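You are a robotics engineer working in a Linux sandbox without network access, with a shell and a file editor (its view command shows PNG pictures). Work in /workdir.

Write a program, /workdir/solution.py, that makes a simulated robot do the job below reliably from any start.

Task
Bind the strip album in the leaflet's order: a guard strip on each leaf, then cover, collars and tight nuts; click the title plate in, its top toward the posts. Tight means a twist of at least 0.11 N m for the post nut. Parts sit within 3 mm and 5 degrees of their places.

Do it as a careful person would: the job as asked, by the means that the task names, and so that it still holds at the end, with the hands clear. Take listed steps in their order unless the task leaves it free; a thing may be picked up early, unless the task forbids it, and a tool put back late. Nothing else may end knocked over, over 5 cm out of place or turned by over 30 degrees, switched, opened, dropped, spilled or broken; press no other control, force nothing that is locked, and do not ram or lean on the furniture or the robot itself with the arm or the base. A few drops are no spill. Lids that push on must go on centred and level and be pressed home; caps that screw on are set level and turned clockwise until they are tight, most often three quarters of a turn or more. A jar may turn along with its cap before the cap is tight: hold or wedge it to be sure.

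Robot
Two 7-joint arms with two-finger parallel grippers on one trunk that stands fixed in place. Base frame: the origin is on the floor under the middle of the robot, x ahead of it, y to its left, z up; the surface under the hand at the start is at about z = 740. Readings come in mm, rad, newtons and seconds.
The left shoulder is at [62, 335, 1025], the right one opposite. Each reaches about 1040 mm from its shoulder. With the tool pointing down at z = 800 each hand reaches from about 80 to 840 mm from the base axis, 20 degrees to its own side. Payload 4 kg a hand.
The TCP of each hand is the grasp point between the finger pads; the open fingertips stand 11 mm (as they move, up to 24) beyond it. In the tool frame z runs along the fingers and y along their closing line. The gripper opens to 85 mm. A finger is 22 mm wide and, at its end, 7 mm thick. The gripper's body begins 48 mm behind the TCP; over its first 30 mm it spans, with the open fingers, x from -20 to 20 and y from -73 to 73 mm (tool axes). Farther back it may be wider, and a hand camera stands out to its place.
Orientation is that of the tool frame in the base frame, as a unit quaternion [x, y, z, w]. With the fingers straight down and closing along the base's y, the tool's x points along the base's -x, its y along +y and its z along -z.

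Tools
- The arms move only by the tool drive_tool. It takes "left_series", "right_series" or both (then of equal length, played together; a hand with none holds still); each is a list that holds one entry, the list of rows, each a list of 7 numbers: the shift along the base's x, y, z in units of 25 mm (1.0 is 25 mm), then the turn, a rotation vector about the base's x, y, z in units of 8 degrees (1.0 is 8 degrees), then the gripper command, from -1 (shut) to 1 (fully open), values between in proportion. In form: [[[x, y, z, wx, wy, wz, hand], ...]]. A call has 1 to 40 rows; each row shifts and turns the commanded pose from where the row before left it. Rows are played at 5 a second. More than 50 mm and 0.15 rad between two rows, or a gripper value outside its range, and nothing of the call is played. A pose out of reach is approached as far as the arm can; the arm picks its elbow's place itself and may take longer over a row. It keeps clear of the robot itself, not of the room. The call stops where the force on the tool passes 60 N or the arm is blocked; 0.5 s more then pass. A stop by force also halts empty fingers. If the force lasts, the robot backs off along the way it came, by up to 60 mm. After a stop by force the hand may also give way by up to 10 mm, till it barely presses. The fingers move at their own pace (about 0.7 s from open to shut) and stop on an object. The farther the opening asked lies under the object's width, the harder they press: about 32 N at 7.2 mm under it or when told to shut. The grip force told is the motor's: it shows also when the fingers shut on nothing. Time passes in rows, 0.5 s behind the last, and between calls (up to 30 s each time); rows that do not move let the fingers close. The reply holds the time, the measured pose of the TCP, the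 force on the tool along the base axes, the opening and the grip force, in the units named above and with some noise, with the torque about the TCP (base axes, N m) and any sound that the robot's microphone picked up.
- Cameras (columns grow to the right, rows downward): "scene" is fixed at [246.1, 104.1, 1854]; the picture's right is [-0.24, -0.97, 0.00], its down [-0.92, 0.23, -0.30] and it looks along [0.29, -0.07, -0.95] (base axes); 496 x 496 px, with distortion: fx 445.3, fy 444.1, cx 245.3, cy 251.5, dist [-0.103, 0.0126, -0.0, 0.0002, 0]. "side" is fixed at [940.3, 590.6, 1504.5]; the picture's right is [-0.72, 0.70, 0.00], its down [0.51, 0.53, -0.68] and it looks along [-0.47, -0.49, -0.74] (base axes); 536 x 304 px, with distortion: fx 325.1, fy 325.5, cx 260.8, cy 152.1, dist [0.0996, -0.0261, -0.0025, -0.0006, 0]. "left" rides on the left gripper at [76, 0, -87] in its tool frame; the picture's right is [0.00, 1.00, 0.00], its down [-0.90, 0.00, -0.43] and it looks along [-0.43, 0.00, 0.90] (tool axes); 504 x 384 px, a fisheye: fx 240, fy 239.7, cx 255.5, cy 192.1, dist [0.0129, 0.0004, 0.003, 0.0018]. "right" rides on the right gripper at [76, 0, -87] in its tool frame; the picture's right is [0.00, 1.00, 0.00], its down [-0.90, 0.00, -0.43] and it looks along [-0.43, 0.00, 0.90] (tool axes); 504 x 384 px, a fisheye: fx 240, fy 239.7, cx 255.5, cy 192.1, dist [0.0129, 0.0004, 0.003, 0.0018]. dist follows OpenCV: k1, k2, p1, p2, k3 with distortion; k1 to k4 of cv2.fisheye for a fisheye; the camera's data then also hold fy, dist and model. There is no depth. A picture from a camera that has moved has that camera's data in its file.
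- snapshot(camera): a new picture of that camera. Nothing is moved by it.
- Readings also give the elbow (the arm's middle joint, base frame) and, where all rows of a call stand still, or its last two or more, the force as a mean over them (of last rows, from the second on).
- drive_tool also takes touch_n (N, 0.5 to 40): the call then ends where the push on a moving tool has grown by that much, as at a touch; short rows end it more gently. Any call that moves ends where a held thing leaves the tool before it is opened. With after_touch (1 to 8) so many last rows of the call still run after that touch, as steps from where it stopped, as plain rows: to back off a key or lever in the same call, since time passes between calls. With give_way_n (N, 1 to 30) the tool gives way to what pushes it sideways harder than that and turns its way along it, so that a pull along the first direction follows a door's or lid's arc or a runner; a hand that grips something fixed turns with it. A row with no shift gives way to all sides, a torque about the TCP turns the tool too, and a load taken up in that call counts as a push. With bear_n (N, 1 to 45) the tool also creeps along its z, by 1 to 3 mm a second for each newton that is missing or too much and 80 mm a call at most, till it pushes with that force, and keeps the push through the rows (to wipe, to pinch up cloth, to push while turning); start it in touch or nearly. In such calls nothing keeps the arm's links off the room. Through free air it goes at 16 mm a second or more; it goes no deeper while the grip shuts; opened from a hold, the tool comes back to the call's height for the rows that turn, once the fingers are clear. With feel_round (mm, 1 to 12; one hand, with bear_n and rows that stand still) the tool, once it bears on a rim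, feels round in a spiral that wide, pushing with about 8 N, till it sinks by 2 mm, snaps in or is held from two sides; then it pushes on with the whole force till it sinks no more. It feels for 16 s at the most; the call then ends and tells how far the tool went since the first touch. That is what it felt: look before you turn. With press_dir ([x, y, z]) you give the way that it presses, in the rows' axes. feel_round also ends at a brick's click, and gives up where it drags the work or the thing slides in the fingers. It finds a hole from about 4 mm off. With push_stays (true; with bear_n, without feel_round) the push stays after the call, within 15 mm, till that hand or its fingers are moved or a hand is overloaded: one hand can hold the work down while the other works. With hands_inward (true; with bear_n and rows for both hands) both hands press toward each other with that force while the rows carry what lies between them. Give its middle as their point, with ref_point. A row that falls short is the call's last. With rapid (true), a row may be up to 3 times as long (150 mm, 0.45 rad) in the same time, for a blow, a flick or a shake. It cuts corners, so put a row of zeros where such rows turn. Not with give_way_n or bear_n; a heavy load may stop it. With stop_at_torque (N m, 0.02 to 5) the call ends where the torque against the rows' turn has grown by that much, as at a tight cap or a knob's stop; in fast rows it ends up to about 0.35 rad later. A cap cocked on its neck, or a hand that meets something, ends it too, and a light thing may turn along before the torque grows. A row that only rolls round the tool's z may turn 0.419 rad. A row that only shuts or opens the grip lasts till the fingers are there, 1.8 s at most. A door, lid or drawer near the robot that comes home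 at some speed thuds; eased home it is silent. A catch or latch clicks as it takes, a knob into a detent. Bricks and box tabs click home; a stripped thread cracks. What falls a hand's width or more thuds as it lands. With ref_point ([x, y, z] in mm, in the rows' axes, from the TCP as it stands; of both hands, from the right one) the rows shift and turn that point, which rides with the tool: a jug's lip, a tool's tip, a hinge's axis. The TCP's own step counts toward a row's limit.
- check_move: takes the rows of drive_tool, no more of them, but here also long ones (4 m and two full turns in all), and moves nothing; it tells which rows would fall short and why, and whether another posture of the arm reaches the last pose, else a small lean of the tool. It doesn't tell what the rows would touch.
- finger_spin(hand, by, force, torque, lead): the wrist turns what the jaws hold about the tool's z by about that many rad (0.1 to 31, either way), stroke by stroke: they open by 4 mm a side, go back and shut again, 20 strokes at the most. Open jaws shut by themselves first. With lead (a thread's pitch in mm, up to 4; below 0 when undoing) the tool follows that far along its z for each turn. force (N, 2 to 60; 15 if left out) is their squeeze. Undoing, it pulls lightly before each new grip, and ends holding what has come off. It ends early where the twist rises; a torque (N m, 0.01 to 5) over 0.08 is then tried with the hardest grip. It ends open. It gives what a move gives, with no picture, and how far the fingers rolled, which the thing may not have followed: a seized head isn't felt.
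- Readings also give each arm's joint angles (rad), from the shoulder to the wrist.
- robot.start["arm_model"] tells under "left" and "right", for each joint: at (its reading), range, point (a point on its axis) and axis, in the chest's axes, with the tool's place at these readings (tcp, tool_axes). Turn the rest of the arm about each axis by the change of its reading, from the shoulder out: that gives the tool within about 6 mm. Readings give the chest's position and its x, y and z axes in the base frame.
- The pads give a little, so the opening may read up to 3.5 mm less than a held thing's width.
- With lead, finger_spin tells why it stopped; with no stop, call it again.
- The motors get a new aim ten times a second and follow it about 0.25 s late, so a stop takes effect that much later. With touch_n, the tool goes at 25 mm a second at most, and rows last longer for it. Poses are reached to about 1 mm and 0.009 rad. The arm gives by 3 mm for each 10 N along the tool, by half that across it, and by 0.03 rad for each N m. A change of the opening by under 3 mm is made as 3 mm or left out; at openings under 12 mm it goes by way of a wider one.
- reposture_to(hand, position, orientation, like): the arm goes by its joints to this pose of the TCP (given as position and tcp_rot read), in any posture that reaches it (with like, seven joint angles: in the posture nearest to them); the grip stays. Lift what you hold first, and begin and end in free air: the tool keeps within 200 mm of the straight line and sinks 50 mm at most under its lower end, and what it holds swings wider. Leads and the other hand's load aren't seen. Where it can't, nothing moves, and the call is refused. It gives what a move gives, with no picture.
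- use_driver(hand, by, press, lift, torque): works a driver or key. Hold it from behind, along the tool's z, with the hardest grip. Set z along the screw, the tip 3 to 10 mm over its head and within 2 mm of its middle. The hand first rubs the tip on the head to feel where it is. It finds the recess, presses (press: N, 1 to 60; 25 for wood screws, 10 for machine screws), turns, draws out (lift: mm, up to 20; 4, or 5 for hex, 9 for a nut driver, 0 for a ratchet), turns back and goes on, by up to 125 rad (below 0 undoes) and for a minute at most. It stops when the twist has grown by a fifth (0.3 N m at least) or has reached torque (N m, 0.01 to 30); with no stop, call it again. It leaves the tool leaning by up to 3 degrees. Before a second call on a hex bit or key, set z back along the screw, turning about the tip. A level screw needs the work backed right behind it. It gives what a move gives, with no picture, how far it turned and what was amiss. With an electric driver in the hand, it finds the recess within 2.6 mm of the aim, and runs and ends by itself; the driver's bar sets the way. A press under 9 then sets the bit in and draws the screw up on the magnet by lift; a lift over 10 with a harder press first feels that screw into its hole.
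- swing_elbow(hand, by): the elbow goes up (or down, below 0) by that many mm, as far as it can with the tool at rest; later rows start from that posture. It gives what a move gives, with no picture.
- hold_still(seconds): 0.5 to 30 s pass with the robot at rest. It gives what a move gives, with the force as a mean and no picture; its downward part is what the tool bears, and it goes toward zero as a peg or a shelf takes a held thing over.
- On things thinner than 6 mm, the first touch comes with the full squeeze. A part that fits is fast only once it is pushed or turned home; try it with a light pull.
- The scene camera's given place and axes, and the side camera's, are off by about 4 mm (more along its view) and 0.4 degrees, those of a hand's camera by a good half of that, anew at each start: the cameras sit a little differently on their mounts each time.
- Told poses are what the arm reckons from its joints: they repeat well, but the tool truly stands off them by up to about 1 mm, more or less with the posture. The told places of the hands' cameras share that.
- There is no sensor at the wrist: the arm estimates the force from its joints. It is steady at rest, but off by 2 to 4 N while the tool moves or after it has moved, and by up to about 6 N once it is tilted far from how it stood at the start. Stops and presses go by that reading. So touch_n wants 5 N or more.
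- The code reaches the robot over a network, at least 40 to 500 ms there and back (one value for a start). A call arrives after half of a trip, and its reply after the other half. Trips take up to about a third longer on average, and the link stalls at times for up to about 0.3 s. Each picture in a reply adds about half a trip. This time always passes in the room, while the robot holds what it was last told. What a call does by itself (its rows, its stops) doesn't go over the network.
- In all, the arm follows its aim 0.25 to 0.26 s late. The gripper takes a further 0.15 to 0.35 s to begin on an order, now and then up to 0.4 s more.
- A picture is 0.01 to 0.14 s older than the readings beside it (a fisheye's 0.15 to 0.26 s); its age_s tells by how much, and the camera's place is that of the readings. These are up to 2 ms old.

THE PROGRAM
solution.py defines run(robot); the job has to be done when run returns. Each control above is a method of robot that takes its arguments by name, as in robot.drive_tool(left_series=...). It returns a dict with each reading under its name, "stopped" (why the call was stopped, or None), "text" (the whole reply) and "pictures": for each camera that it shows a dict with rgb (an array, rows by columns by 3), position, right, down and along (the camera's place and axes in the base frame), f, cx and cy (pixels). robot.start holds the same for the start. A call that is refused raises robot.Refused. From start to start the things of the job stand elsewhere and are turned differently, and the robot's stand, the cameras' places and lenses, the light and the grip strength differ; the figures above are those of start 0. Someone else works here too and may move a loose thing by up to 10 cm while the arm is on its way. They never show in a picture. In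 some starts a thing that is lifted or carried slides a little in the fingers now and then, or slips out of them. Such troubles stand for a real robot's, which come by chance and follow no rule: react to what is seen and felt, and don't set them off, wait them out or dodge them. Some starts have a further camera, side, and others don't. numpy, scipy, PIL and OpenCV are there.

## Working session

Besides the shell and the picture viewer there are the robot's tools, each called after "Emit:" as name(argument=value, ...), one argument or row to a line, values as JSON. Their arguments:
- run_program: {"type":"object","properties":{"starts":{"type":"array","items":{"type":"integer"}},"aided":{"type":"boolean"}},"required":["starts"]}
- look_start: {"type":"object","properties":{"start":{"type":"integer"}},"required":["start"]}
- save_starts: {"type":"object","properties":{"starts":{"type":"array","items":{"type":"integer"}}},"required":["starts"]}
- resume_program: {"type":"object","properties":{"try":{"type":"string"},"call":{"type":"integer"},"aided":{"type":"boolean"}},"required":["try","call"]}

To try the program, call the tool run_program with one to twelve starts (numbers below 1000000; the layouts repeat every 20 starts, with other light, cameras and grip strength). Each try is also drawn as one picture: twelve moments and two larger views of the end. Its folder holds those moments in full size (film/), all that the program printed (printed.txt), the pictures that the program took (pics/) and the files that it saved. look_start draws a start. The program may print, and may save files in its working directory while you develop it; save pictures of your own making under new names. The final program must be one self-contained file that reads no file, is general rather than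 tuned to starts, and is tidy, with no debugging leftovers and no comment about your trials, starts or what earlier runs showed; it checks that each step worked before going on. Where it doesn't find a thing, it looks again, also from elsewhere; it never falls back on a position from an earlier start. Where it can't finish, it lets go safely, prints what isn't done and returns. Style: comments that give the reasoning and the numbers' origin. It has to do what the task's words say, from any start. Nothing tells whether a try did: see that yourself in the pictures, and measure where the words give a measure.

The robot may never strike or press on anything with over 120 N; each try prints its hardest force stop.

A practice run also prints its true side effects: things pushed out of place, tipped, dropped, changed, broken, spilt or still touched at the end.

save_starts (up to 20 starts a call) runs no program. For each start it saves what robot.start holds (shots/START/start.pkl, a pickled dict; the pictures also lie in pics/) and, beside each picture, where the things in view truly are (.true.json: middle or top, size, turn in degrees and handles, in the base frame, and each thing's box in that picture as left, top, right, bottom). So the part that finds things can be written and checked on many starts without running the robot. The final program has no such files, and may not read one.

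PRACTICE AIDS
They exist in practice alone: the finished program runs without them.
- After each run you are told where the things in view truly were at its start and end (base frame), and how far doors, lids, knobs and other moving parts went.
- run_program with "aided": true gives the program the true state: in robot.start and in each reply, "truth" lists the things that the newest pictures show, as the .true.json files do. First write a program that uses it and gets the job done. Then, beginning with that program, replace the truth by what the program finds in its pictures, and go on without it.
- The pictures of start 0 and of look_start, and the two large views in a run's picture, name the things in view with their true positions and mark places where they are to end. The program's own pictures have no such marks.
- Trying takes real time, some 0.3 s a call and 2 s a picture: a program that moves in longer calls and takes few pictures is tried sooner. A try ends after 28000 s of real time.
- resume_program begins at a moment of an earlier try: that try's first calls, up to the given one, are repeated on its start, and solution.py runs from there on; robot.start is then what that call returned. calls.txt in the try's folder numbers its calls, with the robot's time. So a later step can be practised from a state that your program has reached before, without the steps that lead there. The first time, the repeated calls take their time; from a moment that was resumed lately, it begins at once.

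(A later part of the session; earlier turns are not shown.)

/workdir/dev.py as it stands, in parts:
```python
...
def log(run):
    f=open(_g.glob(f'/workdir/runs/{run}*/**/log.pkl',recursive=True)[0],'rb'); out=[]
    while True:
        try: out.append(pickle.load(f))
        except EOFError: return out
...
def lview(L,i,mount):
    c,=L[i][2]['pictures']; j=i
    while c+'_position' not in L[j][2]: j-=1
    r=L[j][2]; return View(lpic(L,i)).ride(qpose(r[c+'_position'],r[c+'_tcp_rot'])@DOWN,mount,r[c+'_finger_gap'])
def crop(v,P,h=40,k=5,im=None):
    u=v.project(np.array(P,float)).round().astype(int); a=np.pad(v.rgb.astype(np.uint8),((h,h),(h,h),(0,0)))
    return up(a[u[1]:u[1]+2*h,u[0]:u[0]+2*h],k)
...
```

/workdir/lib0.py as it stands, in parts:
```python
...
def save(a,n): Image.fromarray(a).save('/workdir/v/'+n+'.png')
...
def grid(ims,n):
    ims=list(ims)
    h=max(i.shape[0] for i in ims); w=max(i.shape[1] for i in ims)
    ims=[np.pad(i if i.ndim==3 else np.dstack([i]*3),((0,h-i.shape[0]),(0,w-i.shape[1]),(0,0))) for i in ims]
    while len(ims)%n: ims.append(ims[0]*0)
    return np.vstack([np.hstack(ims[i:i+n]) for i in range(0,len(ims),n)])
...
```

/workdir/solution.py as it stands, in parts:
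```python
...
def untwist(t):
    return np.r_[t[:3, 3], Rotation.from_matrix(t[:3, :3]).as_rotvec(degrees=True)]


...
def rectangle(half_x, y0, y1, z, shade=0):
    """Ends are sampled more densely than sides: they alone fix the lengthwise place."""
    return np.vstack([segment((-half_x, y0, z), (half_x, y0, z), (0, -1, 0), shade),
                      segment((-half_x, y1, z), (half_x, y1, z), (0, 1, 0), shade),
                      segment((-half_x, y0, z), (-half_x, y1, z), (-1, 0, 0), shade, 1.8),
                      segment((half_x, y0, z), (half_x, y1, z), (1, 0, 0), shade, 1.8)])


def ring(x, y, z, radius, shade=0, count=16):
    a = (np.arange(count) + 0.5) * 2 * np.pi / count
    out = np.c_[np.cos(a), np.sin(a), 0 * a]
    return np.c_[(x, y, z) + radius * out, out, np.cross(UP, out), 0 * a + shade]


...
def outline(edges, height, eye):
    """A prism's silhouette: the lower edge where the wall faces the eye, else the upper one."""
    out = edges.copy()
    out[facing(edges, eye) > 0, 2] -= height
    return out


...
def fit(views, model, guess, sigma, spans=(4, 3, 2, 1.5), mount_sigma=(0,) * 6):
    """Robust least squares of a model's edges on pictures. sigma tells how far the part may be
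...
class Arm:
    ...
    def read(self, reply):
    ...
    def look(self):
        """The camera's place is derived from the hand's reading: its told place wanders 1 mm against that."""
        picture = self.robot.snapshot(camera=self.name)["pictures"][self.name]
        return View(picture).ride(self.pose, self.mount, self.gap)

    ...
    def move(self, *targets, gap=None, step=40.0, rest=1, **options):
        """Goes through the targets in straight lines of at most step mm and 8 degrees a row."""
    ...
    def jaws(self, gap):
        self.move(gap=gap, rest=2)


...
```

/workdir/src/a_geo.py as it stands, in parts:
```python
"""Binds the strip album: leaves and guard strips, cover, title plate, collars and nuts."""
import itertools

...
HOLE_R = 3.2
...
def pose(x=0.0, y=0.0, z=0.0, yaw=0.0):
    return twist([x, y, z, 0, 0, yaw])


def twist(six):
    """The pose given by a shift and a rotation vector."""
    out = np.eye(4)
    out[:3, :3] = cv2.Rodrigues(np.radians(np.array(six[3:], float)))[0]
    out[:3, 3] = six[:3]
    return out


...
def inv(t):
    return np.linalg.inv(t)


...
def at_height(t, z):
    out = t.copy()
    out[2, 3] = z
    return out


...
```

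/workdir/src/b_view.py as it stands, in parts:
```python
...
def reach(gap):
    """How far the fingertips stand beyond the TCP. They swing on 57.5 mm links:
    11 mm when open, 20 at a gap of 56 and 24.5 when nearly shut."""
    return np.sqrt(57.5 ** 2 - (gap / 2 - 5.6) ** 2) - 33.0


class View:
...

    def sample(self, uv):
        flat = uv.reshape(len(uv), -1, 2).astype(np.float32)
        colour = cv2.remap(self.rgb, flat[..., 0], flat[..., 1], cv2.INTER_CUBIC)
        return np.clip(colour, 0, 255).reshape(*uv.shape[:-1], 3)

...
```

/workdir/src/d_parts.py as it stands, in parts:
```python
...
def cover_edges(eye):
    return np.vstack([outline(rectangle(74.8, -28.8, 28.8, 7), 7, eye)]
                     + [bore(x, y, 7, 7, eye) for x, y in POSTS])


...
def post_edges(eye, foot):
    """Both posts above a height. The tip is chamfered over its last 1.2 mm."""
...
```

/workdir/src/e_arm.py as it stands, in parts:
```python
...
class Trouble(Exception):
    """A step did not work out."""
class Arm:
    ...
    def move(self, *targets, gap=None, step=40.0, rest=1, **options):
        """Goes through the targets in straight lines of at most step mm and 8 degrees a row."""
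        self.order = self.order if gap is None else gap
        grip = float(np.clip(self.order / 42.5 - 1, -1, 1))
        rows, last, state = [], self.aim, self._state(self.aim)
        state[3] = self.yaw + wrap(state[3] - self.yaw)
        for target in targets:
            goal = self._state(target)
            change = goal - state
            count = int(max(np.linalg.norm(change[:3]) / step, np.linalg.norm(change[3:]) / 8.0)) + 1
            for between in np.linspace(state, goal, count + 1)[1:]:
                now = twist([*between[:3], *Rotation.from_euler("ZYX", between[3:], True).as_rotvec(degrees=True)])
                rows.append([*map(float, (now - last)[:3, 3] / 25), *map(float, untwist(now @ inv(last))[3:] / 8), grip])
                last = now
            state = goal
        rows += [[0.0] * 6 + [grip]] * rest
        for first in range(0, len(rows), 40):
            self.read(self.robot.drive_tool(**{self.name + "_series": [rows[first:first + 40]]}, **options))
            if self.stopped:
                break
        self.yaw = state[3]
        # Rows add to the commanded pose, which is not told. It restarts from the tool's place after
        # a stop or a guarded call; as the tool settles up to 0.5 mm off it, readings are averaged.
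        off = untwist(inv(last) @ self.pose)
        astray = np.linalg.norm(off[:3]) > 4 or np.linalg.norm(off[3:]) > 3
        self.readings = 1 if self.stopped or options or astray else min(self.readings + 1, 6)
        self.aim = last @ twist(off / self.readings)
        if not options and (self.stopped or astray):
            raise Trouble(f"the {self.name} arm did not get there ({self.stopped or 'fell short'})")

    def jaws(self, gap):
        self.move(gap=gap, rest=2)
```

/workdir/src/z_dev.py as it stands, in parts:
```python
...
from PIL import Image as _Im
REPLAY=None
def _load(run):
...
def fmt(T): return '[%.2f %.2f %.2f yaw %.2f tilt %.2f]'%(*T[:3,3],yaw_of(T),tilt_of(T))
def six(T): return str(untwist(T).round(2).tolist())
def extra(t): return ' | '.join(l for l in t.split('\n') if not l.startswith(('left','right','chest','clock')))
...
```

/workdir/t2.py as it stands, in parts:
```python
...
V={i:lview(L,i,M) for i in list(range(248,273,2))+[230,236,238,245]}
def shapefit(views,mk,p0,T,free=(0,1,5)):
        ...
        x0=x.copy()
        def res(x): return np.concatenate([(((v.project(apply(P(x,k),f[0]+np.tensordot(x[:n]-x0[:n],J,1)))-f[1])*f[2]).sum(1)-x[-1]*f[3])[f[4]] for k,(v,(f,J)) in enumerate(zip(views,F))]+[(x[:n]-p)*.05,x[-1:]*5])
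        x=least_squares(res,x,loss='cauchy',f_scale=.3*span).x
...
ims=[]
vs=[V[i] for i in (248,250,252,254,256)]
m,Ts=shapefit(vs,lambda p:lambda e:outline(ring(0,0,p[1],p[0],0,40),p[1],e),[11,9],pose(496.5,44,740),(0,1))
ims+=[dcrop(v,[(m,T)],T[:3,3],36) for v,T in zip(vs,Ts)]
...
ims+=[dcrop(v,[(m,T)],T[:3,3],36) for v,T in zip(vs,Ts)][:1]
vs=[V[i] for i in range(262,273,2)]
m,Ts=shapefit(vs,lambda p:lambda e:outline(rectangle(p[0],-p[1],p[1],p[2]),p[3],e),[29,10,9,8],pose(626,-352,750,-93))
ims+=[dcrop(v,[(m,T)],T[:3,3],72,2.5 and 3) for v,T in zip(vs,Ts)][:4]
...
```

View /workdir/v/a.png

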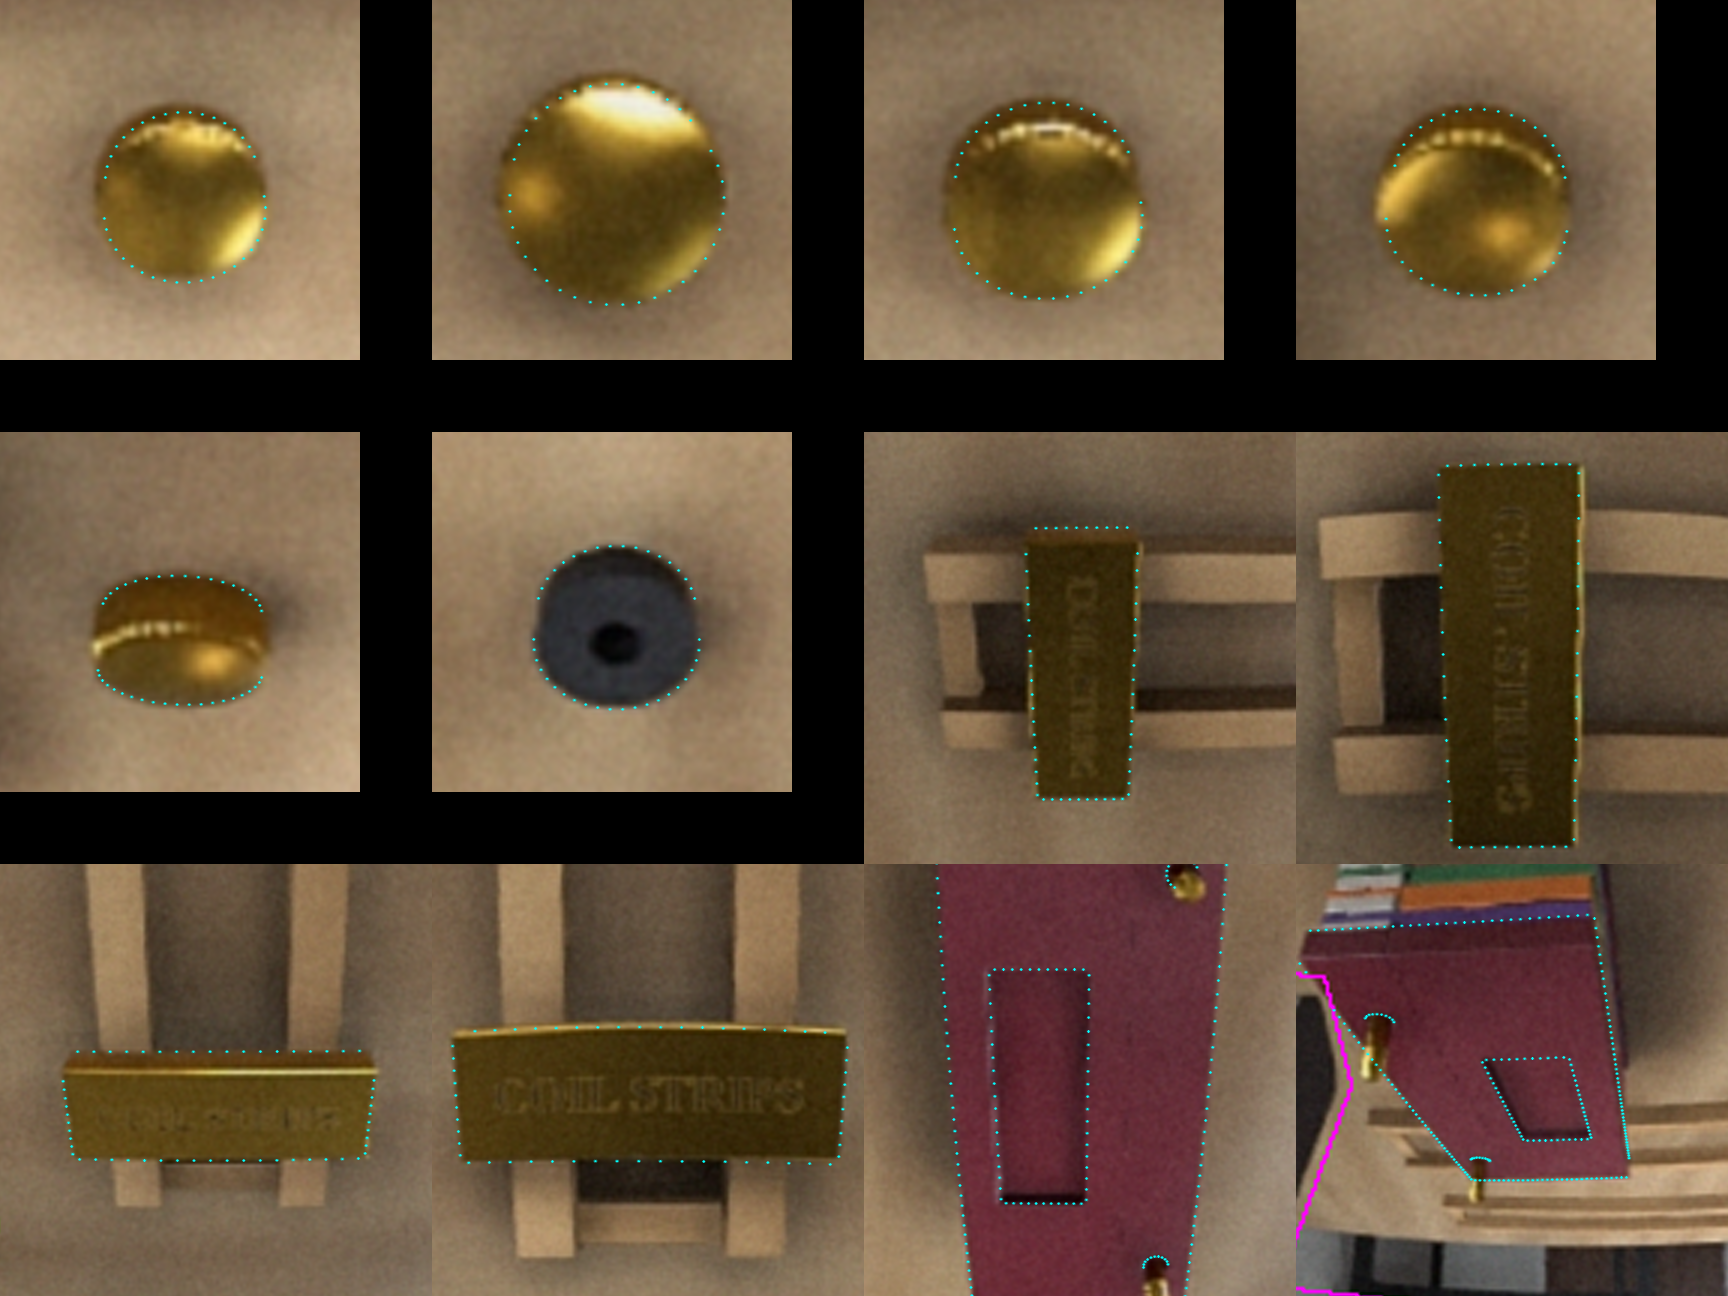

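```bash
cd /workdir && python - <<'EOF'
from dev import *
L=log('008'); M=twist([-75.59, 0.02, 83.13, 113.14, 113.17, 25.81])
ims=[]
for i,P in [(250,(496,43,745)),(254,(496,43,745)),(264,(626,-375,759)),(260,(612,-9,800))]:
    v=lview(L,i,M); rgb=v.rgb.copy(); R,G,B=rgb.transpose(2,0,1)
    ims.append(crop(v,P,36,4))
    for ch in (B*1.5,(G-B)/(G+B+15)*300,(G-B)*2.5,(1.5*G-.5*R-B)/np.sqrt(G+20)*30+40,(1.3*G-.3*R-B)/(G+20)*300):
        v.rgb=np.dstack([ch.clip(0,255)]*3); ims.append(crop(v,P,36,4))
save(grid(ims,6),'a')
EOF
```

```text
(no output)
```

View /workdir/v/a.png

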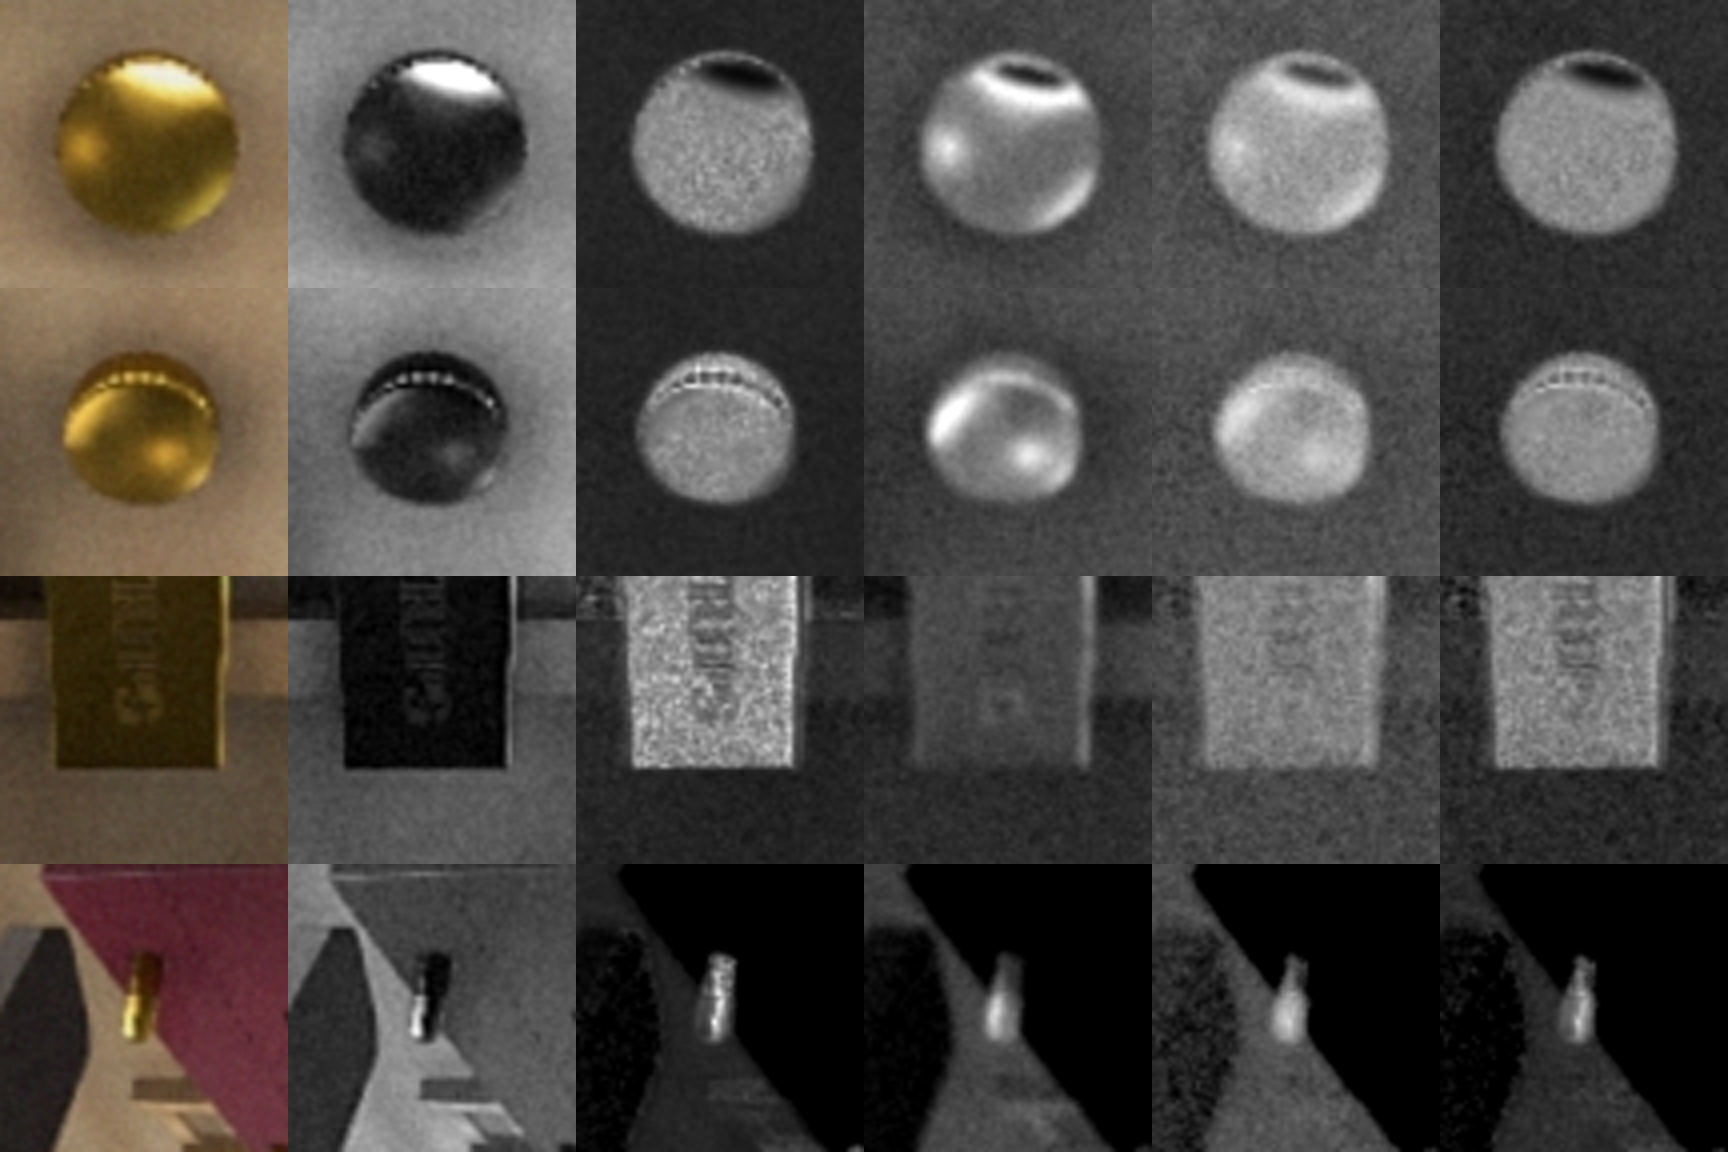

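```bash
cd /workdir && python - <<'EOF'
s=open('src/b_view.py').read()
s=s.replace('''    def sample(self, uv):''','''    def brass(self):
        """The view with each pixel's lack of blue as its brightness. Brass mirrors the room,
        so its own brightness is patchy, but this share is even all over it."""
        red, green, blue = np.moveaxis(self.rgb, 2, 0)
        out = copy.copy(self)
        out.rgb = np.dstack([np.clip(300 * (1.3 * green - 0.3 * red - blue) / (green + 20), 0, 255)] * 3)
        return out

    def sample(self, uv):''')
open('src/b_view.py','w').write(s)
s=open('src/a_geo.py').read().replace("import itertools","import copy\nimport itertools"); open('src/a_geo.py','w').write(s)
open('src/d_parts.py','a').write('''

def plate_edges(eye):
    return outline(rectangle(28.8, -9.7, 9.7, 9), 8.7, eye)


def collar_edges(eye):
    return np.vstack([outline(ring(0, 0, 6, 8.9, 0, 36), 6, eye), ring(0, 0, 6, HOLE_R, 0, 12)])


def nut_edges(eye):
    return outline(ring(0, 0, 8.5, 10.8, -1, 40), 8.2, eye)
''')
s=open('src/d_parts.py').read().replace("[outline(rectangle(74.8, -28.8, 28.8, 7), 7, eye)]","[outline(rectangle(74.8, -28.8, 28.8, 7), 7, eye), rectangle(29.6, -19.5, 1.6, 7)]"); open('src/d_parts.py','w').write(s)
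s=open('t2.py').read().replace("vs=[V[i] for i in (248,250,252,254,256)]","vs=[V[i].brass() for i in (248,250,252,254,256)]").replace("p[0],0,40),p[1]","p[0],-1,40),p[1]").replace("p[2]),p[3],e),[29,10,9,8]","p[2],-1),p[2],e),[29,10,9]").replace("[V[i] for i in range(262","[V[i].brass() for i in range(262").replace("x[-1:]*5","x[-1:]*500")
open('t2.py','w').write(s)
EOF
python t2.py
cp x1.py x3.py; cat >> x3.py <<'EOF'
    print('=====')
    a=Rr
    def say(t): print(R.n,t,fmt(a.pose),a.force,R.last['right_ft_torque'],'gap',a.gap,R.last['right_gripper_force'],extra(a.text))
    def album(v):
        nonlocal board
        f=fit([v],cover_edges,board@pose(z=44),[3,3,.5,0,0,3]); c=f.pose
        g=fit([v],lambda e:post_edges(e,52),c@pose(z=-44),[.6,.6,.3,0,0,.3],(2,1.5,1.5)); print(R.n,'cover',fmt(c),round(f.support,2),'posts',six(inv(c@pose(z=-44))@g.pose),round(g.support,2),g.count)
        board=g.pose; return c
    T=pose(626,-352.3,750,-92.8); grasp=pose(0,0,reach(20)+4.8)
    a.move(at_height(T,860),at_height(T,800),gap=34); a.move(T@grasp,step=10); a.jaws(0); say('plate grip')
    held=inv(a.pose)@T
    a.move(at_height(a.aim,850),at_height(board@pose(0,-60),850),at_height(board@pose(0,-60),835))
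    v=a.look(); f=fit([v.brass()],plate_edges,v.hand@held,[1.5,.5,.5,.5,1,1]); print('held',six(inv(held)@inv(v.hand)@f.pose),f.support); held=inv(v.hand)@f.pose
    v.blockers=[(f.pose,(58,20,9))]; c=album(v)
    tgt=lambda h:c@pose(0,-9,7+h)@inv(held)
    a.move(tgt(16),tgt(3),step=15); say('over'); print(six(inv(tgt(3))@a.pose)); a.look()
    a.move(tgt(-10),step=1,touch_n=6); say('touch'); print(six(inv(tgt(0))@a.pose)); a.look()
    for i in range(9):
        r=robot.drive_tool(right_series=[[[0,0,-1/25,0,0,0,-1],[0]*6+[-1],[0]*6+[-1]]]); a.read(r); say('push'); 
    a.aim=a.aim@pose(z=-9); a.look()
    a.move(at_height(a.aim,a.pose[2,3]),touch_n=30); a.jaws(34); a.move(at_height(a.aim,835)); a.jaws(85); v=a.look(); c=album(v)
    f=fit([v.brass()],plate_edges,c@pose(0,-9,3),[2,2,2,0,0,2]); print('plate',six(inv(c)@f.pose),f.support)
    a.jaws(0); a.move(c@pose(0,-9,24.5+16),step=10); a.move(c@pose(0,-9,24.5),step=1,touch_n=6); say('feel'); print(six(inv(c)@a.pose))
    a.move(c@pose(0,-9,20),step=1,touch_n=25); say('press'); a.move(at_height(a.aim,850),gap=40)
    for T,px in ((pose(408.6,-2.8,740,-180),50),(pose(428,-293,740,-180),-50)):
        a.move(at_height(T,850),at_height(T,790),gap=40); v=a.look(); f=fit([v],collar_edges,T,[3,3,0,0,0,0]); T=f.pose; print('collar',fmt(T),f.support)
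        a.move(T@pose(z=24.3+1.2),step=10); a.jaws(0); say('grip'); held=inv(a.pose)@T
        P=board@pose(px,20,0,-90)
        a.move(at_height(a.aim,850),at_height(P@pose(30,0),850)); v=a.look(); f=fit([v],collar_edges,v.hand@held,[1.5,.5,.2,0,0,0]); print('held',six(inv(held)@inv(v.hand)@f.pose),f.support); held=inv(v.hand)@f.pose
        v.blockers=[(f.pose,(18,18,6))]; album(v); P=board@pose(px,20,0,-90)
        tgt=lambda h:P@pose(z=h)@inv(held)
        a.move(tgt(76),tgt(69),step=10); print(six(inv(tgt(69))@a.pose)); a.look()
        a.move(tgt(52),step=1.5,touch_n=6); say('down'); print(six(inv(tgt(51))@a.pose)); a.jaws(28); a.move(at_height(a.aim,850)); a.jaws(85); album(a.look())
    T=pose(496.5,43,740,-180)
    a.move(at_height(T,850),at_height(T,790),gap=40); v=a.look(); f=fit([v.brass()],nut_edges,T,[3,3,0,0,0,0]); T=f.pose; print('nut',fmt(T),f.support)
    a.move(T@pose(z=24.2+1.5),step=10); a.jaws(0); say('grip'); held=inv(a.pose)@T
    P=board@pose(50,20,0,-90)
    a.move(at_height(a.aim,850),at_height(P@pose(30,0),850)); v=a.look(); f=fit([v.brass()],nut_edges,v.hand@held,[1.5,.5,.2,0,0,0]); print('held',six(inv(held)@inv(v.hand)@f.pose),f.support); held=inv(v.hand)@f.pose
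    v.blockers=[(f.pose,(22,22,10))]; album(v); P=board@pose(50,20,0,-90)
    tgt=lambda h:P@pose(z=h)@inv(held)
    a.move(tgt(76),tgt(69),step=10); print(six(inv(tgt(69))@a.pose)); a.look()
    a.move(tgt(55),step=1,touch_n=6); say('down'); print(six(inv(tgt(57))@a.pose)); a.look()
    for i in range(4):
        a.read(robot.finger_spin(hand='right',by=12,force=15,torque=.16,lead=.8)); say('spin'); album(a.look())
        if 'twist' in a.text or 'tight' in a.text: break
EOF
cat src/[a-e]_*.py x3.py src/z_dev.py | sed "s/^REPLAY=None/REPLAY=('007',246)/" > solution.py
```

```text
[10.58  7.78] bloom 0.0 rms 0.25
   [495.89 42.49 740.00 yaw -0.00 tilt 0.00]
   [496.42 42.57 740.00 yaw -0.00 tilt 0.00]
   [496.10 42.59 740.00 yaw -0.00 tilt 0.00]
   [496.55 43.30 740.00 yaw -0.00 tilt 0.00]
   [497.14 44.64 740.00 yaw -0.00 tilt 0.00]
[8.85] bloom 0.0 rms 0.11
   [408.67 -3.00 740.00 yaw -0.00 tilt 0.00]
   [408.23 -2.54 740.00 yaw -0.00 tilt 0.00]
   [409.41 -2.23 740.00 yaw -0.00 tilt 0.00]
   [408.02 -2.79 740.00 yaw -0.00 tilt 0.00]
[28.57  9.48  8.57] bloom -0.0 rms 0.23
   [625.78 -352.80 750.00 yaw -92.45 tilt 0.00]
   [626.04 -352.32 750.00 yaw -92.77 tilt 0.00]
   [625.45 -351.94 750.00 yaw -92.95 tilt 0.00]
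   [625.44 -352.38 750.00 yaw -92.55 tilt 0.00]
   [626.29 -351.48 750.00 yaw -92.99 tilt 0.00]
   [627.27 -350.96 750.00 yaw -91.24 tilt 0.00]
[ 29.54 -19.04   1.58] bloom 0.0 rms 0.2
   [587.58 38.83 784.23 yaw -84.03 tilt 0.00]
   [587.59 39.33 784.11 yaw -83.74 tilt 0.00]
```

Emit:
resume_program(
  try="007_start13",
  call=246,
  aided=true,
)

```text
start 13: the program crashed; ended at 437 s after 29 calls; force stops 0; side effects: none; picture: runs/009_start13/film.png
truly, at the start (base frame, mm): album back board middle [589.0, 38.0, 773.0], turned -83.0 degrees; yellow album leaf middle [672.0, -163.0, 753.0], turned -93.0 degrees; guard strip middle [421.0, 377.0, 752.0], turned -90.0 degrees; blue album leaf middle [460.0, 198.0, 753.0], turned -85.0 degrees; guard strip middle [466.0, 376.0, 752.0], turned -90.0 degrees; red album leaf middle [585.0, -159.0, 753.0], turned -93.0 degrees; guard strip middle [511.0, 376.0, 752.0], turned -90.0 degrees; green album leaf middle [634.0, 213.0, 753.0], turned -85.0 degrees; guard strip middle [556.0, 376.0, 752.0], turned -90.0 degrees; orange album leaf middle [498.0, -155.0, 753.0], turned -93.0 degrees; guard strip middle [601.0, 376.0, 752.0], turned -90.0 degrees; purple album leaf middle [547.0, 205.0, 753.0], turned -85.0 degrees; guard strip middle [646.0, 376.0, 752.0], turned -90.0 degrees; album cover middle [711.0, -356.0, 753.0], turned -93.0 degrees; post collar middle [409.0, -3.0, 743.0], turned -115.0 degrees; post collar middle [428.0, -293.0, 743.0], turned -72.0 degrees
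truly, at the end (base frame, mm): album back board middle [588.0, 39.0, 773.0], turned -84.0 degrees; yellow album leaf middle [588.0, 39.0, 751.0], turned -84.0 degrees; blue album leaf middle [587.0, 40.0, 757.0], turned -84.0 degrees; red album leaf middle [588.0, 39.0, 763.0], turned -84.0 degrees; green album leaf middle [588.0, 39.0, 769.0], turned -84.0 degrees; orange album leaf middle [588.0, 39.0, 775.0], turned -84.0 degrees; purple album leaf middle [588.0, 40.0, 781.0], turned -84.0 degrees; album cover middle [588.0, 40.0, 788.0], turned -84.0 degrees; post collar middle [409.0, -3.0, 743.0], turned -115.0 degrees; post collar middle [428.0, -293.0, 743.0], turned -72.0 degrees; title plate middle [579.0, 39.0, 792.0], turned -85.0 degrees; post nut middle [444.0, 85.0, 745.0], turned 92.0 degrees; post nut middle [497.0, 42.0, 745.0], turned -134.0 degrees; leaf rack middle [547.0, 205.0, 745.0], turned -85.0 degrees; leaf rack middle [585.0, -159.0, 745.0], turned -93.0 degrees; guard rack middle [534.0, 376.0, 745.0], turned -90.0 degrees
ed in row 11 (right hand): the force on the tool changed by as much as was asked; the commanded pose now lies on the row's line, as far along as the tool got
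[-0.59, -0.43, -3.31, -0.03, 0.02, -0.16]
256 push [578.10 38.70 818.10 yaw -84.41 tilt 0.16] [-1.2  0.6  3.4] [0.1, -0.06, 0.2] gap 20.1 30.1 
257 push [578.30 38.80 817.90 yaw -84.41 tilt 0.16] [-1.4  0.2  4.9] [0.12, -0.05, 0.21] gap 20.1 29.5 
258 push [578.50 38.90 817.80 yaw -84.41 tilt 0.16] [-2.  -0.2  6.5] [0.12, -0.05, 0.21] gap 20.1 30.0 
259 push [578.70 39.00 817.90 yaw -84.41 tilt 0.16] [-2.5 -0.5  7.8] [0.11, -0.04, 0.21] gap 20.1 30.2 
260 push [578.60 39.00 817.80 yaw -84.41 tilt 0.16] [-1.7 -0.7  8.7] [0.12, -0.06, 0.21] gap 20.1 29.7 
261 push [578.60 39.10 817.70 yaw -84.41 tilt 0.11] [-1.9 -1.1 10.1] [0.13, -0.04, 0.21] gap 20.1 29.7 
262 push [578.70 39.20 817.70 yaw -84.41 tilt 0.11] [-1.8 -0.7 10.2] [0.09, -0.04, 0.21] gap 20.1 29.6 
263 push [578.70 39.20 817.60 yaw -84.41 tilt 0.11] [-1.8 -0.2 11.4] [0.12, -0.03, 0.21] gap 20.1 29.9 
264 push [578.80 39.30 817.50 yaw -84.41 tilt 0.11] [-2.9 -1.6 13. ] [0.09, -0.04, 0.21] gap 20.1 29.7 
270 cover [587.40 39.94 784.53 yaw -84.65 tilt 0.00] 0.87 posts [-0.06, -0.1, -0.03, 0.0, 0.0, 0.09] 0.78 36
plate [-0.79, -8.7, 3.73, 0.0, 0.0, 0.11] 0.7758620689655172
273 feel [578.90 39.20 821.50 yaw -84.41 tilt 0.16] [ 1.  -0.7  1.1] [0.18, 0.03, 0.25] gap 0.0 23.8 stopped in row 10 (right hand): the force on the tool changed by as much as was asked; the commanded pose now lies on the row's line, as far along as the tool got
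[-0.05, -8.53, 36.97, -0.16, 0.01, 0.24]
274 press [579.10 39.40 819.40 yaw -84.89 tilt 0.41] [-4.5 -4.6 22.3] [-0.07, 0.11, 0.23] gap 0.0 20.0 heard: snap
Traceback (most recent call last):
  File "solution.py", line 601, in run
    R=_Rec(robot); _run(R)
                   ~~~~^^^
  File "solution.py", line 544, in run
    a.move(c@pose(0,-9,20),step=1,touch_n=25); say('press'); a.move(at_height(a.aim,850),gap=40)
                                                             ~~~~~~^^^^^^^^^^^^^^^^^^^^^^^^^^^^^
  File "solution.py", line 454, in move
    raise Trouble(f"the {self.name} arm did not get there ({self.stopped or 'fell short'})")
<run_path>.Trouble: the right arm did not get there (fell short)
```

```bash
cd /workdir; sed -n '/=====/,$p' runs/009*/printed.txt
```

```text
=====
249 plate grip [625.10 -352.40 780.00 yaw -92.75 tilt 0.11] [-0.9  1.8  1.9] [-0.21, -0.07, 0.16] gap 20.1 29.5 
held [0.47, -1.0, -0.1, 0.14, 0.16, 0.42] 0.9166666666666666
251 cover [587.31 38.70 784.42 yaw -83.87 tilt 0.00] 0.84 posts [0.55, -0.23, -0.01, 0.0, 0.0, 0.0] 0.89 19
252 over [578.30 38.40 824.40 yaw -84.41 tilt 0.26] [-0.9  0.4 -0.6] [0.01, -0.09, 0.07] gap 20.1 30.3 
[-0.26, -0.17, -0.11, -0.03, 0.02, -0.16]
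254 touch [578.00 38.70 818.20 yaw -84.41 tilt 0.26] [-1.4  0.3  2. ] [0.11, -0.08, 0.22] gap 20.1 29.9 stopped in row 11 (right hand): the force on the tool changed by as much as was asked; the commanded pose now lies on the row's line, as far along as the tool got
[-0.59, -0.43, -3.31, -0.03, 0.02, -0.16]
256 push [578.10 38.70 818.10 yaw -84.41 tilt 0.16] [-1.2  0.6  3.4] [0.1, -0.06, 0.2] gap 20.1 30.1 
257 push [578.30 38.80 817.90 yaw -84.41 tilt 0.16] [-1.4  0.2  4.9] [0.12, -0.05, 0.21] gap 20.1 29.5 
258 push [578.50 38.90 817.80 yaw -84.41 tilt 0.16] [-2.  -0.2  6.5] [0.12, -0.05, 0.21] gap 20.1 30.0 
259 push [578.70 39.00 817.90 yaw -84.41 tilt 0.16] [-2.5 -0.5  7.8] [0.11, -0.04, 0.21] gap 20.1 30.2 
260 push [578.60 39.00 817.80 yaw -84.41 tilt 0.16] [-1.7 -0.7  8.7] [0.12, -0.06, 0.21] gap 20.1 29.7 
261 push [578.60 39.10 817.70 yaw -84.41 tilt 0.11] [-1.9 -1.1 10.1] [0.13, -0.04, 0.21] gap 20.1 29.7 
262 push [578.70 39.20 817.70 yaw -84.41 tilt 0.11] [-1.8 -0.7 10.2] [0.09, -0.04, 0.21] gap 20.1 29.6 
263 push [578.70 39.20 817.60 yaw -84.41 tilt 0.11] [-1.8 -0.2 11.4] [0.12, -0.03, 0.21] gap 20.1 29.9 
264 push [578.80 39.30 817.50 yaw -84.41 tilt 0.11] [-2.9 -1.6 13. ] [0.09, -0.04, 0.21] gap 20.1 29.7 
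270 cover [587.40 39.94 784.53 yaw -84.65 tilt 0.00] 0.87 posts [-0.06, -0.1, -0.03, 0.0, 0.0, 0.09] 0.78 36
plate [-0.79, -8.7, 3.73, 0.0, 0.0, 0.11] 0.7758620689655172
273 feel [578.90 39.20 821.50 yaw -84.41 tilt 0.16] [ 1.  -0.7  1.1] [0.18, 0.03, 0.25] gap 0.0 23.8 stopped in row 10 (right hand): the force on the tool changed by as much as was asked; the commanded pose now lies on the row's line, as far along as the tool got
[-0.05, -8.53, 36.97, -0.16, 0.01, 0.24]
274 press [579.10 39.40 819.40 yaw -84.89 tilt 0.41] [-4.5 -4.6 22.3] [-0.07, 0.11, 0.23] gap 0.0 20.0 heard: snap
Traceback (most recent call last):
  File "solution.py", line 601, in run
    R=_Rec(robot); _run(R)
                   ~~~~^^^
  File "solution.py", line 544, in run
    a.move(c@pose(0,-9,20),step=1,touch_n=25); say('press'); a.move(at_height(a.aim,850),gap=40)
                                                             ~~~~~~^^^^^^^^^^^^^^^^^^^^^^^^^^^^^
  File "solution.py", line 454, in move
    raise Trouble(f"the {self.name} arm did not get there ({self.stopped or 'fell short'})")
<run_path>.Trouble: the right arm did not get there (fell short)
```

```bash
cd /workdir && python - <<'EOF'
s=open('src/e_arm.py').read()
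a=s.index("        # Rows add to"); b=s.index("    def jaws")
s=s[:a]+'''        # Rows add to the commanded pose, which is not told. It restarts from the tool's place after
        # a stop or a guarded call; as the tool settles up to 0.5 mm off it, readings are averaged.
        off = untwist(inv(last) @ self.pose)
        astray = np.linalg.norm(off[:3]) > 4 or np.linalg.norm(off[3:]) > 3
        if options:
            self.aim, self.readings = (at_height(last, self.pose[2, 3]) if self.stopped else last), 0
            return
        self.readings = 1 if self.stopped or astray else min(self.readings + 1, 6)
        self.aim = last @ twist(off / self.readings)
        if self.stopped or astray:
            raise Trouble(f"the {self.name} arm did not get there ({self.stopped or 'fell short'})")

'''+s[b:]
open('src/e_arm.py','w').write(s)
EOF
cat src/[a-e]_*.py x3.py src/z_dev.py | sed "s/^REPLAY=None/REPLAY=('007',246)/" > solution.py; python - <<'EOF'
from dev import *
L=log('009'); print(L[274][2].keys()); print(L[274][2]['text'][-300:]); 
for t in L[274][2]['truth'] if isinstance(L[274][2]['truth'],list) else [L[274][2]['truth']]: print(t)
EOF
```

```text
dict_keys(['stopped', 'text', 'clock', 'left_position', 'left_tcp_rot', 'left_force', 'left_ft_torque', 'left_finger_gap', 'left_gripper_force', 'left_joint angles', 'left_elbow', 'right_position', 'right_tcp_rot', 'right_force', 'right_ft_torque', 'right_finger_gap', 'right_gripper_force', 'right_joint angles', 'right_elbow', "right joints allow a turn about the tool's z of", 'chest position', 'chest axes', 'heard', 'truth', 'pictures'])

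right_joint angles: [0.625, 0.979, 0.017, 1.019, -0.014, 1.136, 1.051]
right_elbow: [346.9, -130.0, 1259.0]
right joints allow a turn about the tool's z of: [4.538, -2.443]
chest position: [-0.6, -0.1, 1024.9]
chest axes: [[1.0, 0.0, 0.0005], [0.0, 1.0, 0.0001], [-0.0005, -0.0001, 1.0]]
heard: snap
{'name': 'album back board', 'centre': [588.0, 39.0, 773.0], 'size': [150.0, 60.0, 66.0], 'yaw': -84.0, 'tilt': 0, 'foot_top_z': [740.0, 805.0]}
{'name': 'yellow album leaf', 'centre': [588.0, 39.0, 751.0], 'size': [144.0, 56.0, 6.0], 'yaw': -84.0, 'tilt': 0, 'foot_top_z': [748.0, 754.0]}
{'name': 'blue album leaf', 'centre': [587.0, 40.0, 757.0], 'size': [144.0, 56.0, 6.0], 'yaw': -84.0, 'tilt': 0, 'foot_top_z': [754.0, 760.0]}
{'name': 'red album leaf', 'centre': [587.0, 39.0, 763.0], 'size': [144.0, 56.0, 6.0], 'yaw': -84.0, 'tilt': 0, 'foot_top_z': [760.0, 766.0]}
{'name': 'green album leaf', 'centre': [588.0, 39.0, 769.0], 'size': [144.0, 56.0, 6.0], 'yaw': -84.0, 'tilt': 0, 'foot_top_z': [766.0, 772.0]}
{'name': 'orange album leaf', 'centre': [588.0, 39.0, 775.0], 'size': [144.0, 56.0, 6.0], 'yaw': -84.0, 'tilt': 0, 'foot_top_z': [772.0, 778.0]}
{'name': 'purple album leaf', 'centre': [588.0, 40.0, 780.0], 'size': [144.0, 56.0, 6.0], 'yaw': -84.0, 'tilt': 0, 'foot_top_z': [777.0, 784.0]}
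{'name': 'album cover', 'centre': [588.0, 40.0, 787.0], 'size': [150.0, 58.0, 7.0], 'yaw': -84.0, 'tilt': 1, 'foot_top_z': [783.0, 791.0]}
{'name': 'post collar', 'centre': [409.0, -3.0, 743.0], 'size': [18.0, 18.0, 6.0], 'yaw': -115.0, 'tilt': 0, 'foot_top_z': [740.0, 746.0]}
{'name': 'post collar', 'centre': [428.0, -293.0, 743.0], 'size': [18.0, 18.0, 6.0], 'yaw': -72.0, 'tilt': 0, 'foot_top_z': [740.0, 746.0]}
{'name': 'title plate', 'centre': [579.0, 39.0, 791.0], 'size': [58.0, 20.0, 9.0], 'yaw': -85.0, 'tilt': 0, 'foot_top_z': [786.0, 795.0]}
{'name': 'post nut', 'centre': [444.0, 85.0, 745.0], 'size': [21.0, 21.0, 11.0], 'yaw': 92.0, 'tilt': 0, 'foot_top_z': [740.0, 751.0]}
{'name': 'post nut', 'centre': [497.0, 42.0, 745.0], 'size': [21.0, 21.0, 11.0], 'yaw': -134.0, 'tilt': 0, 'foot_top_z': [740.0, 751.0]}
{'name': 'leaf rack', 'centre': [547.0, 205.0, 745.0], 'size': [74.0, 240.0, 10.0], 'yaw': -85.0, 'tilt': 0, 'foot_top_z': [740.0, 750.0]}
{'name': 'leaf rack', 'centre': [585.0, -159.0, 745.0], 'size': [74.0, 240.0, 10.0], 'yaw': -93.0, 'tilt': 0, 'foot_top_z': [740.0, 750.0]}
{'name': 'guard rack', 'centre': [534.0, 376.0, 745.0], 'size': [74.0, 250.0, 10.0], 'yaw': -90.0, 'tilt': 0, 'foot_top_z': [740.0, 750.0]}
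```

Emit:
resume_program(
  try="007_start13",
  call=246,
  aided=true,
)

```text
start 13: the program ran to its end; ended at 678 s after 73 calls; force stops 0; side effects: none; picture: runs/010_start13/film.png
truly, at the start (base frame, mm): album back board middle [589.0, 38.0, 773.0], turned -83.0 degrees; yellow album leaf middle [672.0, -163.0, 753.0], turned -93.0 degrees; guard strip middle [421.0, 377.0, 752.0], turned -90.0 degrees; blue album leaf middle [460.0, 198.0, 753.0], turned -85.0 degrees; guard strip middle [466.0, 376.0, 752.0], turned -90.0 degrees; red album leaf middle [585.0, -159.0, 753.0], turned -93.0 degrees; guard strip middle [511.0, 376.0, 752.0], turned -90.0 degrees; green album leaf middle [634.0, 213.0, 753.0], turned -85.0 degrees; guard strip middle [556.0, 376.0, 752.0], turned -90.0 degrees; orange album leaf middle [498.0, -155.0, 753.0], turned -93.0 degrees; guard strip middle [601.0, 376.0, 752.0], turned -90.0 degrees; purple album leaf middle [547.0, 205.0, 753.0], turned -85.0 degrees; guard strip middle [646.0, 376.0, 752.0], turned -90.0 degrees; album cover middle [711.0, -356.0, 753.0], turned -93.0 degrees; post collar middle [409.0, -3.0, 743.0], turned -115.0 degrees; post collar middle [428.0, -293.0, 743.0], turned -72.0 degrees
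truly, at the end (base frame, mm): album back board middle [588.0, 39.0, 773.0], turned -85.0 degrees; yellow album leaf middle [589.0, 39.0, 751.0], turned -85.0 degrees; guard strip middle [608.0, 41.0, 752.0], turned -85.0 degrees; blue album leaf middle [588.0, 39.0, 757.0], turned -85.0 degrees; guard strip middle [608.0, 41.0, 758.0], turned -85.0 degrees; red album leaf middle [588.0, 39.0, 763.0], turned -85.0 degrees; guard strip middle [608.0, 41.0, 764.0], turned -85.0 degrees; green album leaf middle [588.0, 40.0, 769.0], turned -85.0 degrees; guard strip middle [608.0, 41.0, 770.0], turned -85.0 degrees; orange album leaf middle [588.0, 39.0, 775.0], turned -85.0 degrees; guard strip middle [608.0, 41.0, 776.0], turned -85.0 degrees; purple album leaf middle [588.0, 39.0, 781.0], turned -85.0 degrees; album cover middle [588.0, 39.0, 788.0], turned -85.0 degrees; post collar middle [612.0, -9.0, 794.0], turned -98.0 degrees; post collar middle [603.0, 91.0, 794.0], turned -66.0 degrees; title plate middle [579.0, 39.0, 792.0], turned -85.0 degrees
along as the tool got
[-0.8, -0.4, 8.06, 0.12, 0.22, -0.13]
288 cover [587.46 39.79 783.52 yaw -84.13 tilt 0.00] 0.73 posts [0.3, -0.49, -0.04, 0.0, 0.0, 0.09] 0.75 36
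collar [427.66 -292.31 740.00 yaw -180.00 tilt 0.00] 0.9375
292 grip [427.80 -291.60 765.40 yaw -179.77 tilt 0.26] [-1.1  0.5  2. ] [0.07, -0.27, 0.29] gap 17.5 30.2 
held [-0.13, -0.9, -0.0, 0.0, -0.0, -0.0] 0.9714285714285714
294 cover [587.40 39.78 783.90 yaw -84.07 tilt 0.00] 0.81 posts [0.15, 0.15, 0.04, 0.0, 0.0, 0.04] 0.67 36
[0.01, -0.64, 0.26, -0.12, 0.02, -0.24]
297 down [602.60 91.40 817.70 yaw -174.04 tilt 0.36] [1.5 0.4 0.2] [0.07, 0.18, 0.37] gap 17.5 29.6 
[-0.33, -0.11, 1.36, -0.12, 0.02, -0.24]
301 cover [587.84 39.61 783.23 yaw -84.00 tilt 0.00] 0.77 posts [-0.07, -0.19, 0.0, 0.0, 0.0, 0.02] 0.81 36
nut [496.09 42.70 740.00 yaw -180.00 tilt 0.00] 0.775
305 grip [496.30 43.50 765.30 yaw -179.89 tilt 0.26] [0.6 0.  1.1] [0.12, 0.15, 0.28] gap 20.5 30.0 
held [-0.46, -0.32, -0.03, -0.0, 0.0, 0.0] 0.8333333333333334
307 cover [587.66 39.60 783.18 yaw -84.03 tilt 0.00] 0.74 posts [0.22, -0.14, -0.04, 0.0, 0.0, -0.02] 0.75 36
[-0.14, 0.27, -0.17, -0.01, -0.01, 0.0]
310 down [612.70 -7.90 828.70 yaw -173.93 tilt 0.26] [ 0.  -0.3  1.7] [0.07, 0.03, 0.17] gap 20.5 30.3 stopped in row 10 (right hand): the force on the tool changed by as much as was asked; the commanded pose now lies on the row's line, as far along as the tool got
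[-0.33, 0.11, 7.23, -0.01, -0.01, 0.0]
312 spin [614.80 -7.60 826.40 yaw 38.43 tilt 0.77] [-1.2 -0.2  0. ] [0.0, -0.14, 0.12] gap 31.5 0.1 fingers rolled: 12.008 | strokes: 5
313 cover [587.73 38.98 783.46 yaw -84.26 tilt 0.00] 0.5 posts [-0.29, 0.24, 0.07, 0.0, 0.0, 0.08] 0.56 18
314 spin [611.90 -9.70 824.10 yaw 70.78 tilt 0.70] [0.1 1.1 1.6] [-0.13, 0.09, 0.1] gap 31.5 0.0 fingers rolled: 12.008 | strokes: 5
315 cover [589.02 40.17 783.76 yaw -86.17 tilt 0.00] 0.91 posts [0.15, -0.2, -0.04, 0.0, 0.0, -0.06] 0.39 18
316 spin [612.60 -9.40 822.90 yaw 102.59 tilt 1.24] [0.  0.7 0.9] [-0.09, 0.05, 0.16] gap 31.5 0.0 fingers rolled: 12.008 | strokes: 5
317 cover [589.67 40.09 783.93 yaw -86.08 tilt 0.00] 0.76 posts [0.2, -0.09, -0.05, 0.0, 0.0, -0.11] 0.53 32
318 spin [612.40 -8.90 822.90 yaw -113.25 tilt 1.06] [ 1.3  0.9 -0.2] [0.01, 0.1, 0.1] gap 31.5 0.0 fingers rolled: 1.658 | strokes: 3 | stopped: the twist at the wrist rose to the torque asked for
319 cover [587.69 39.52 783.66 yaw -84.96 tilt 0.00] 0.78 posts [0.38, -0.4, 0.07, 0.0, 0.0, -0.13] 0.65 37
```

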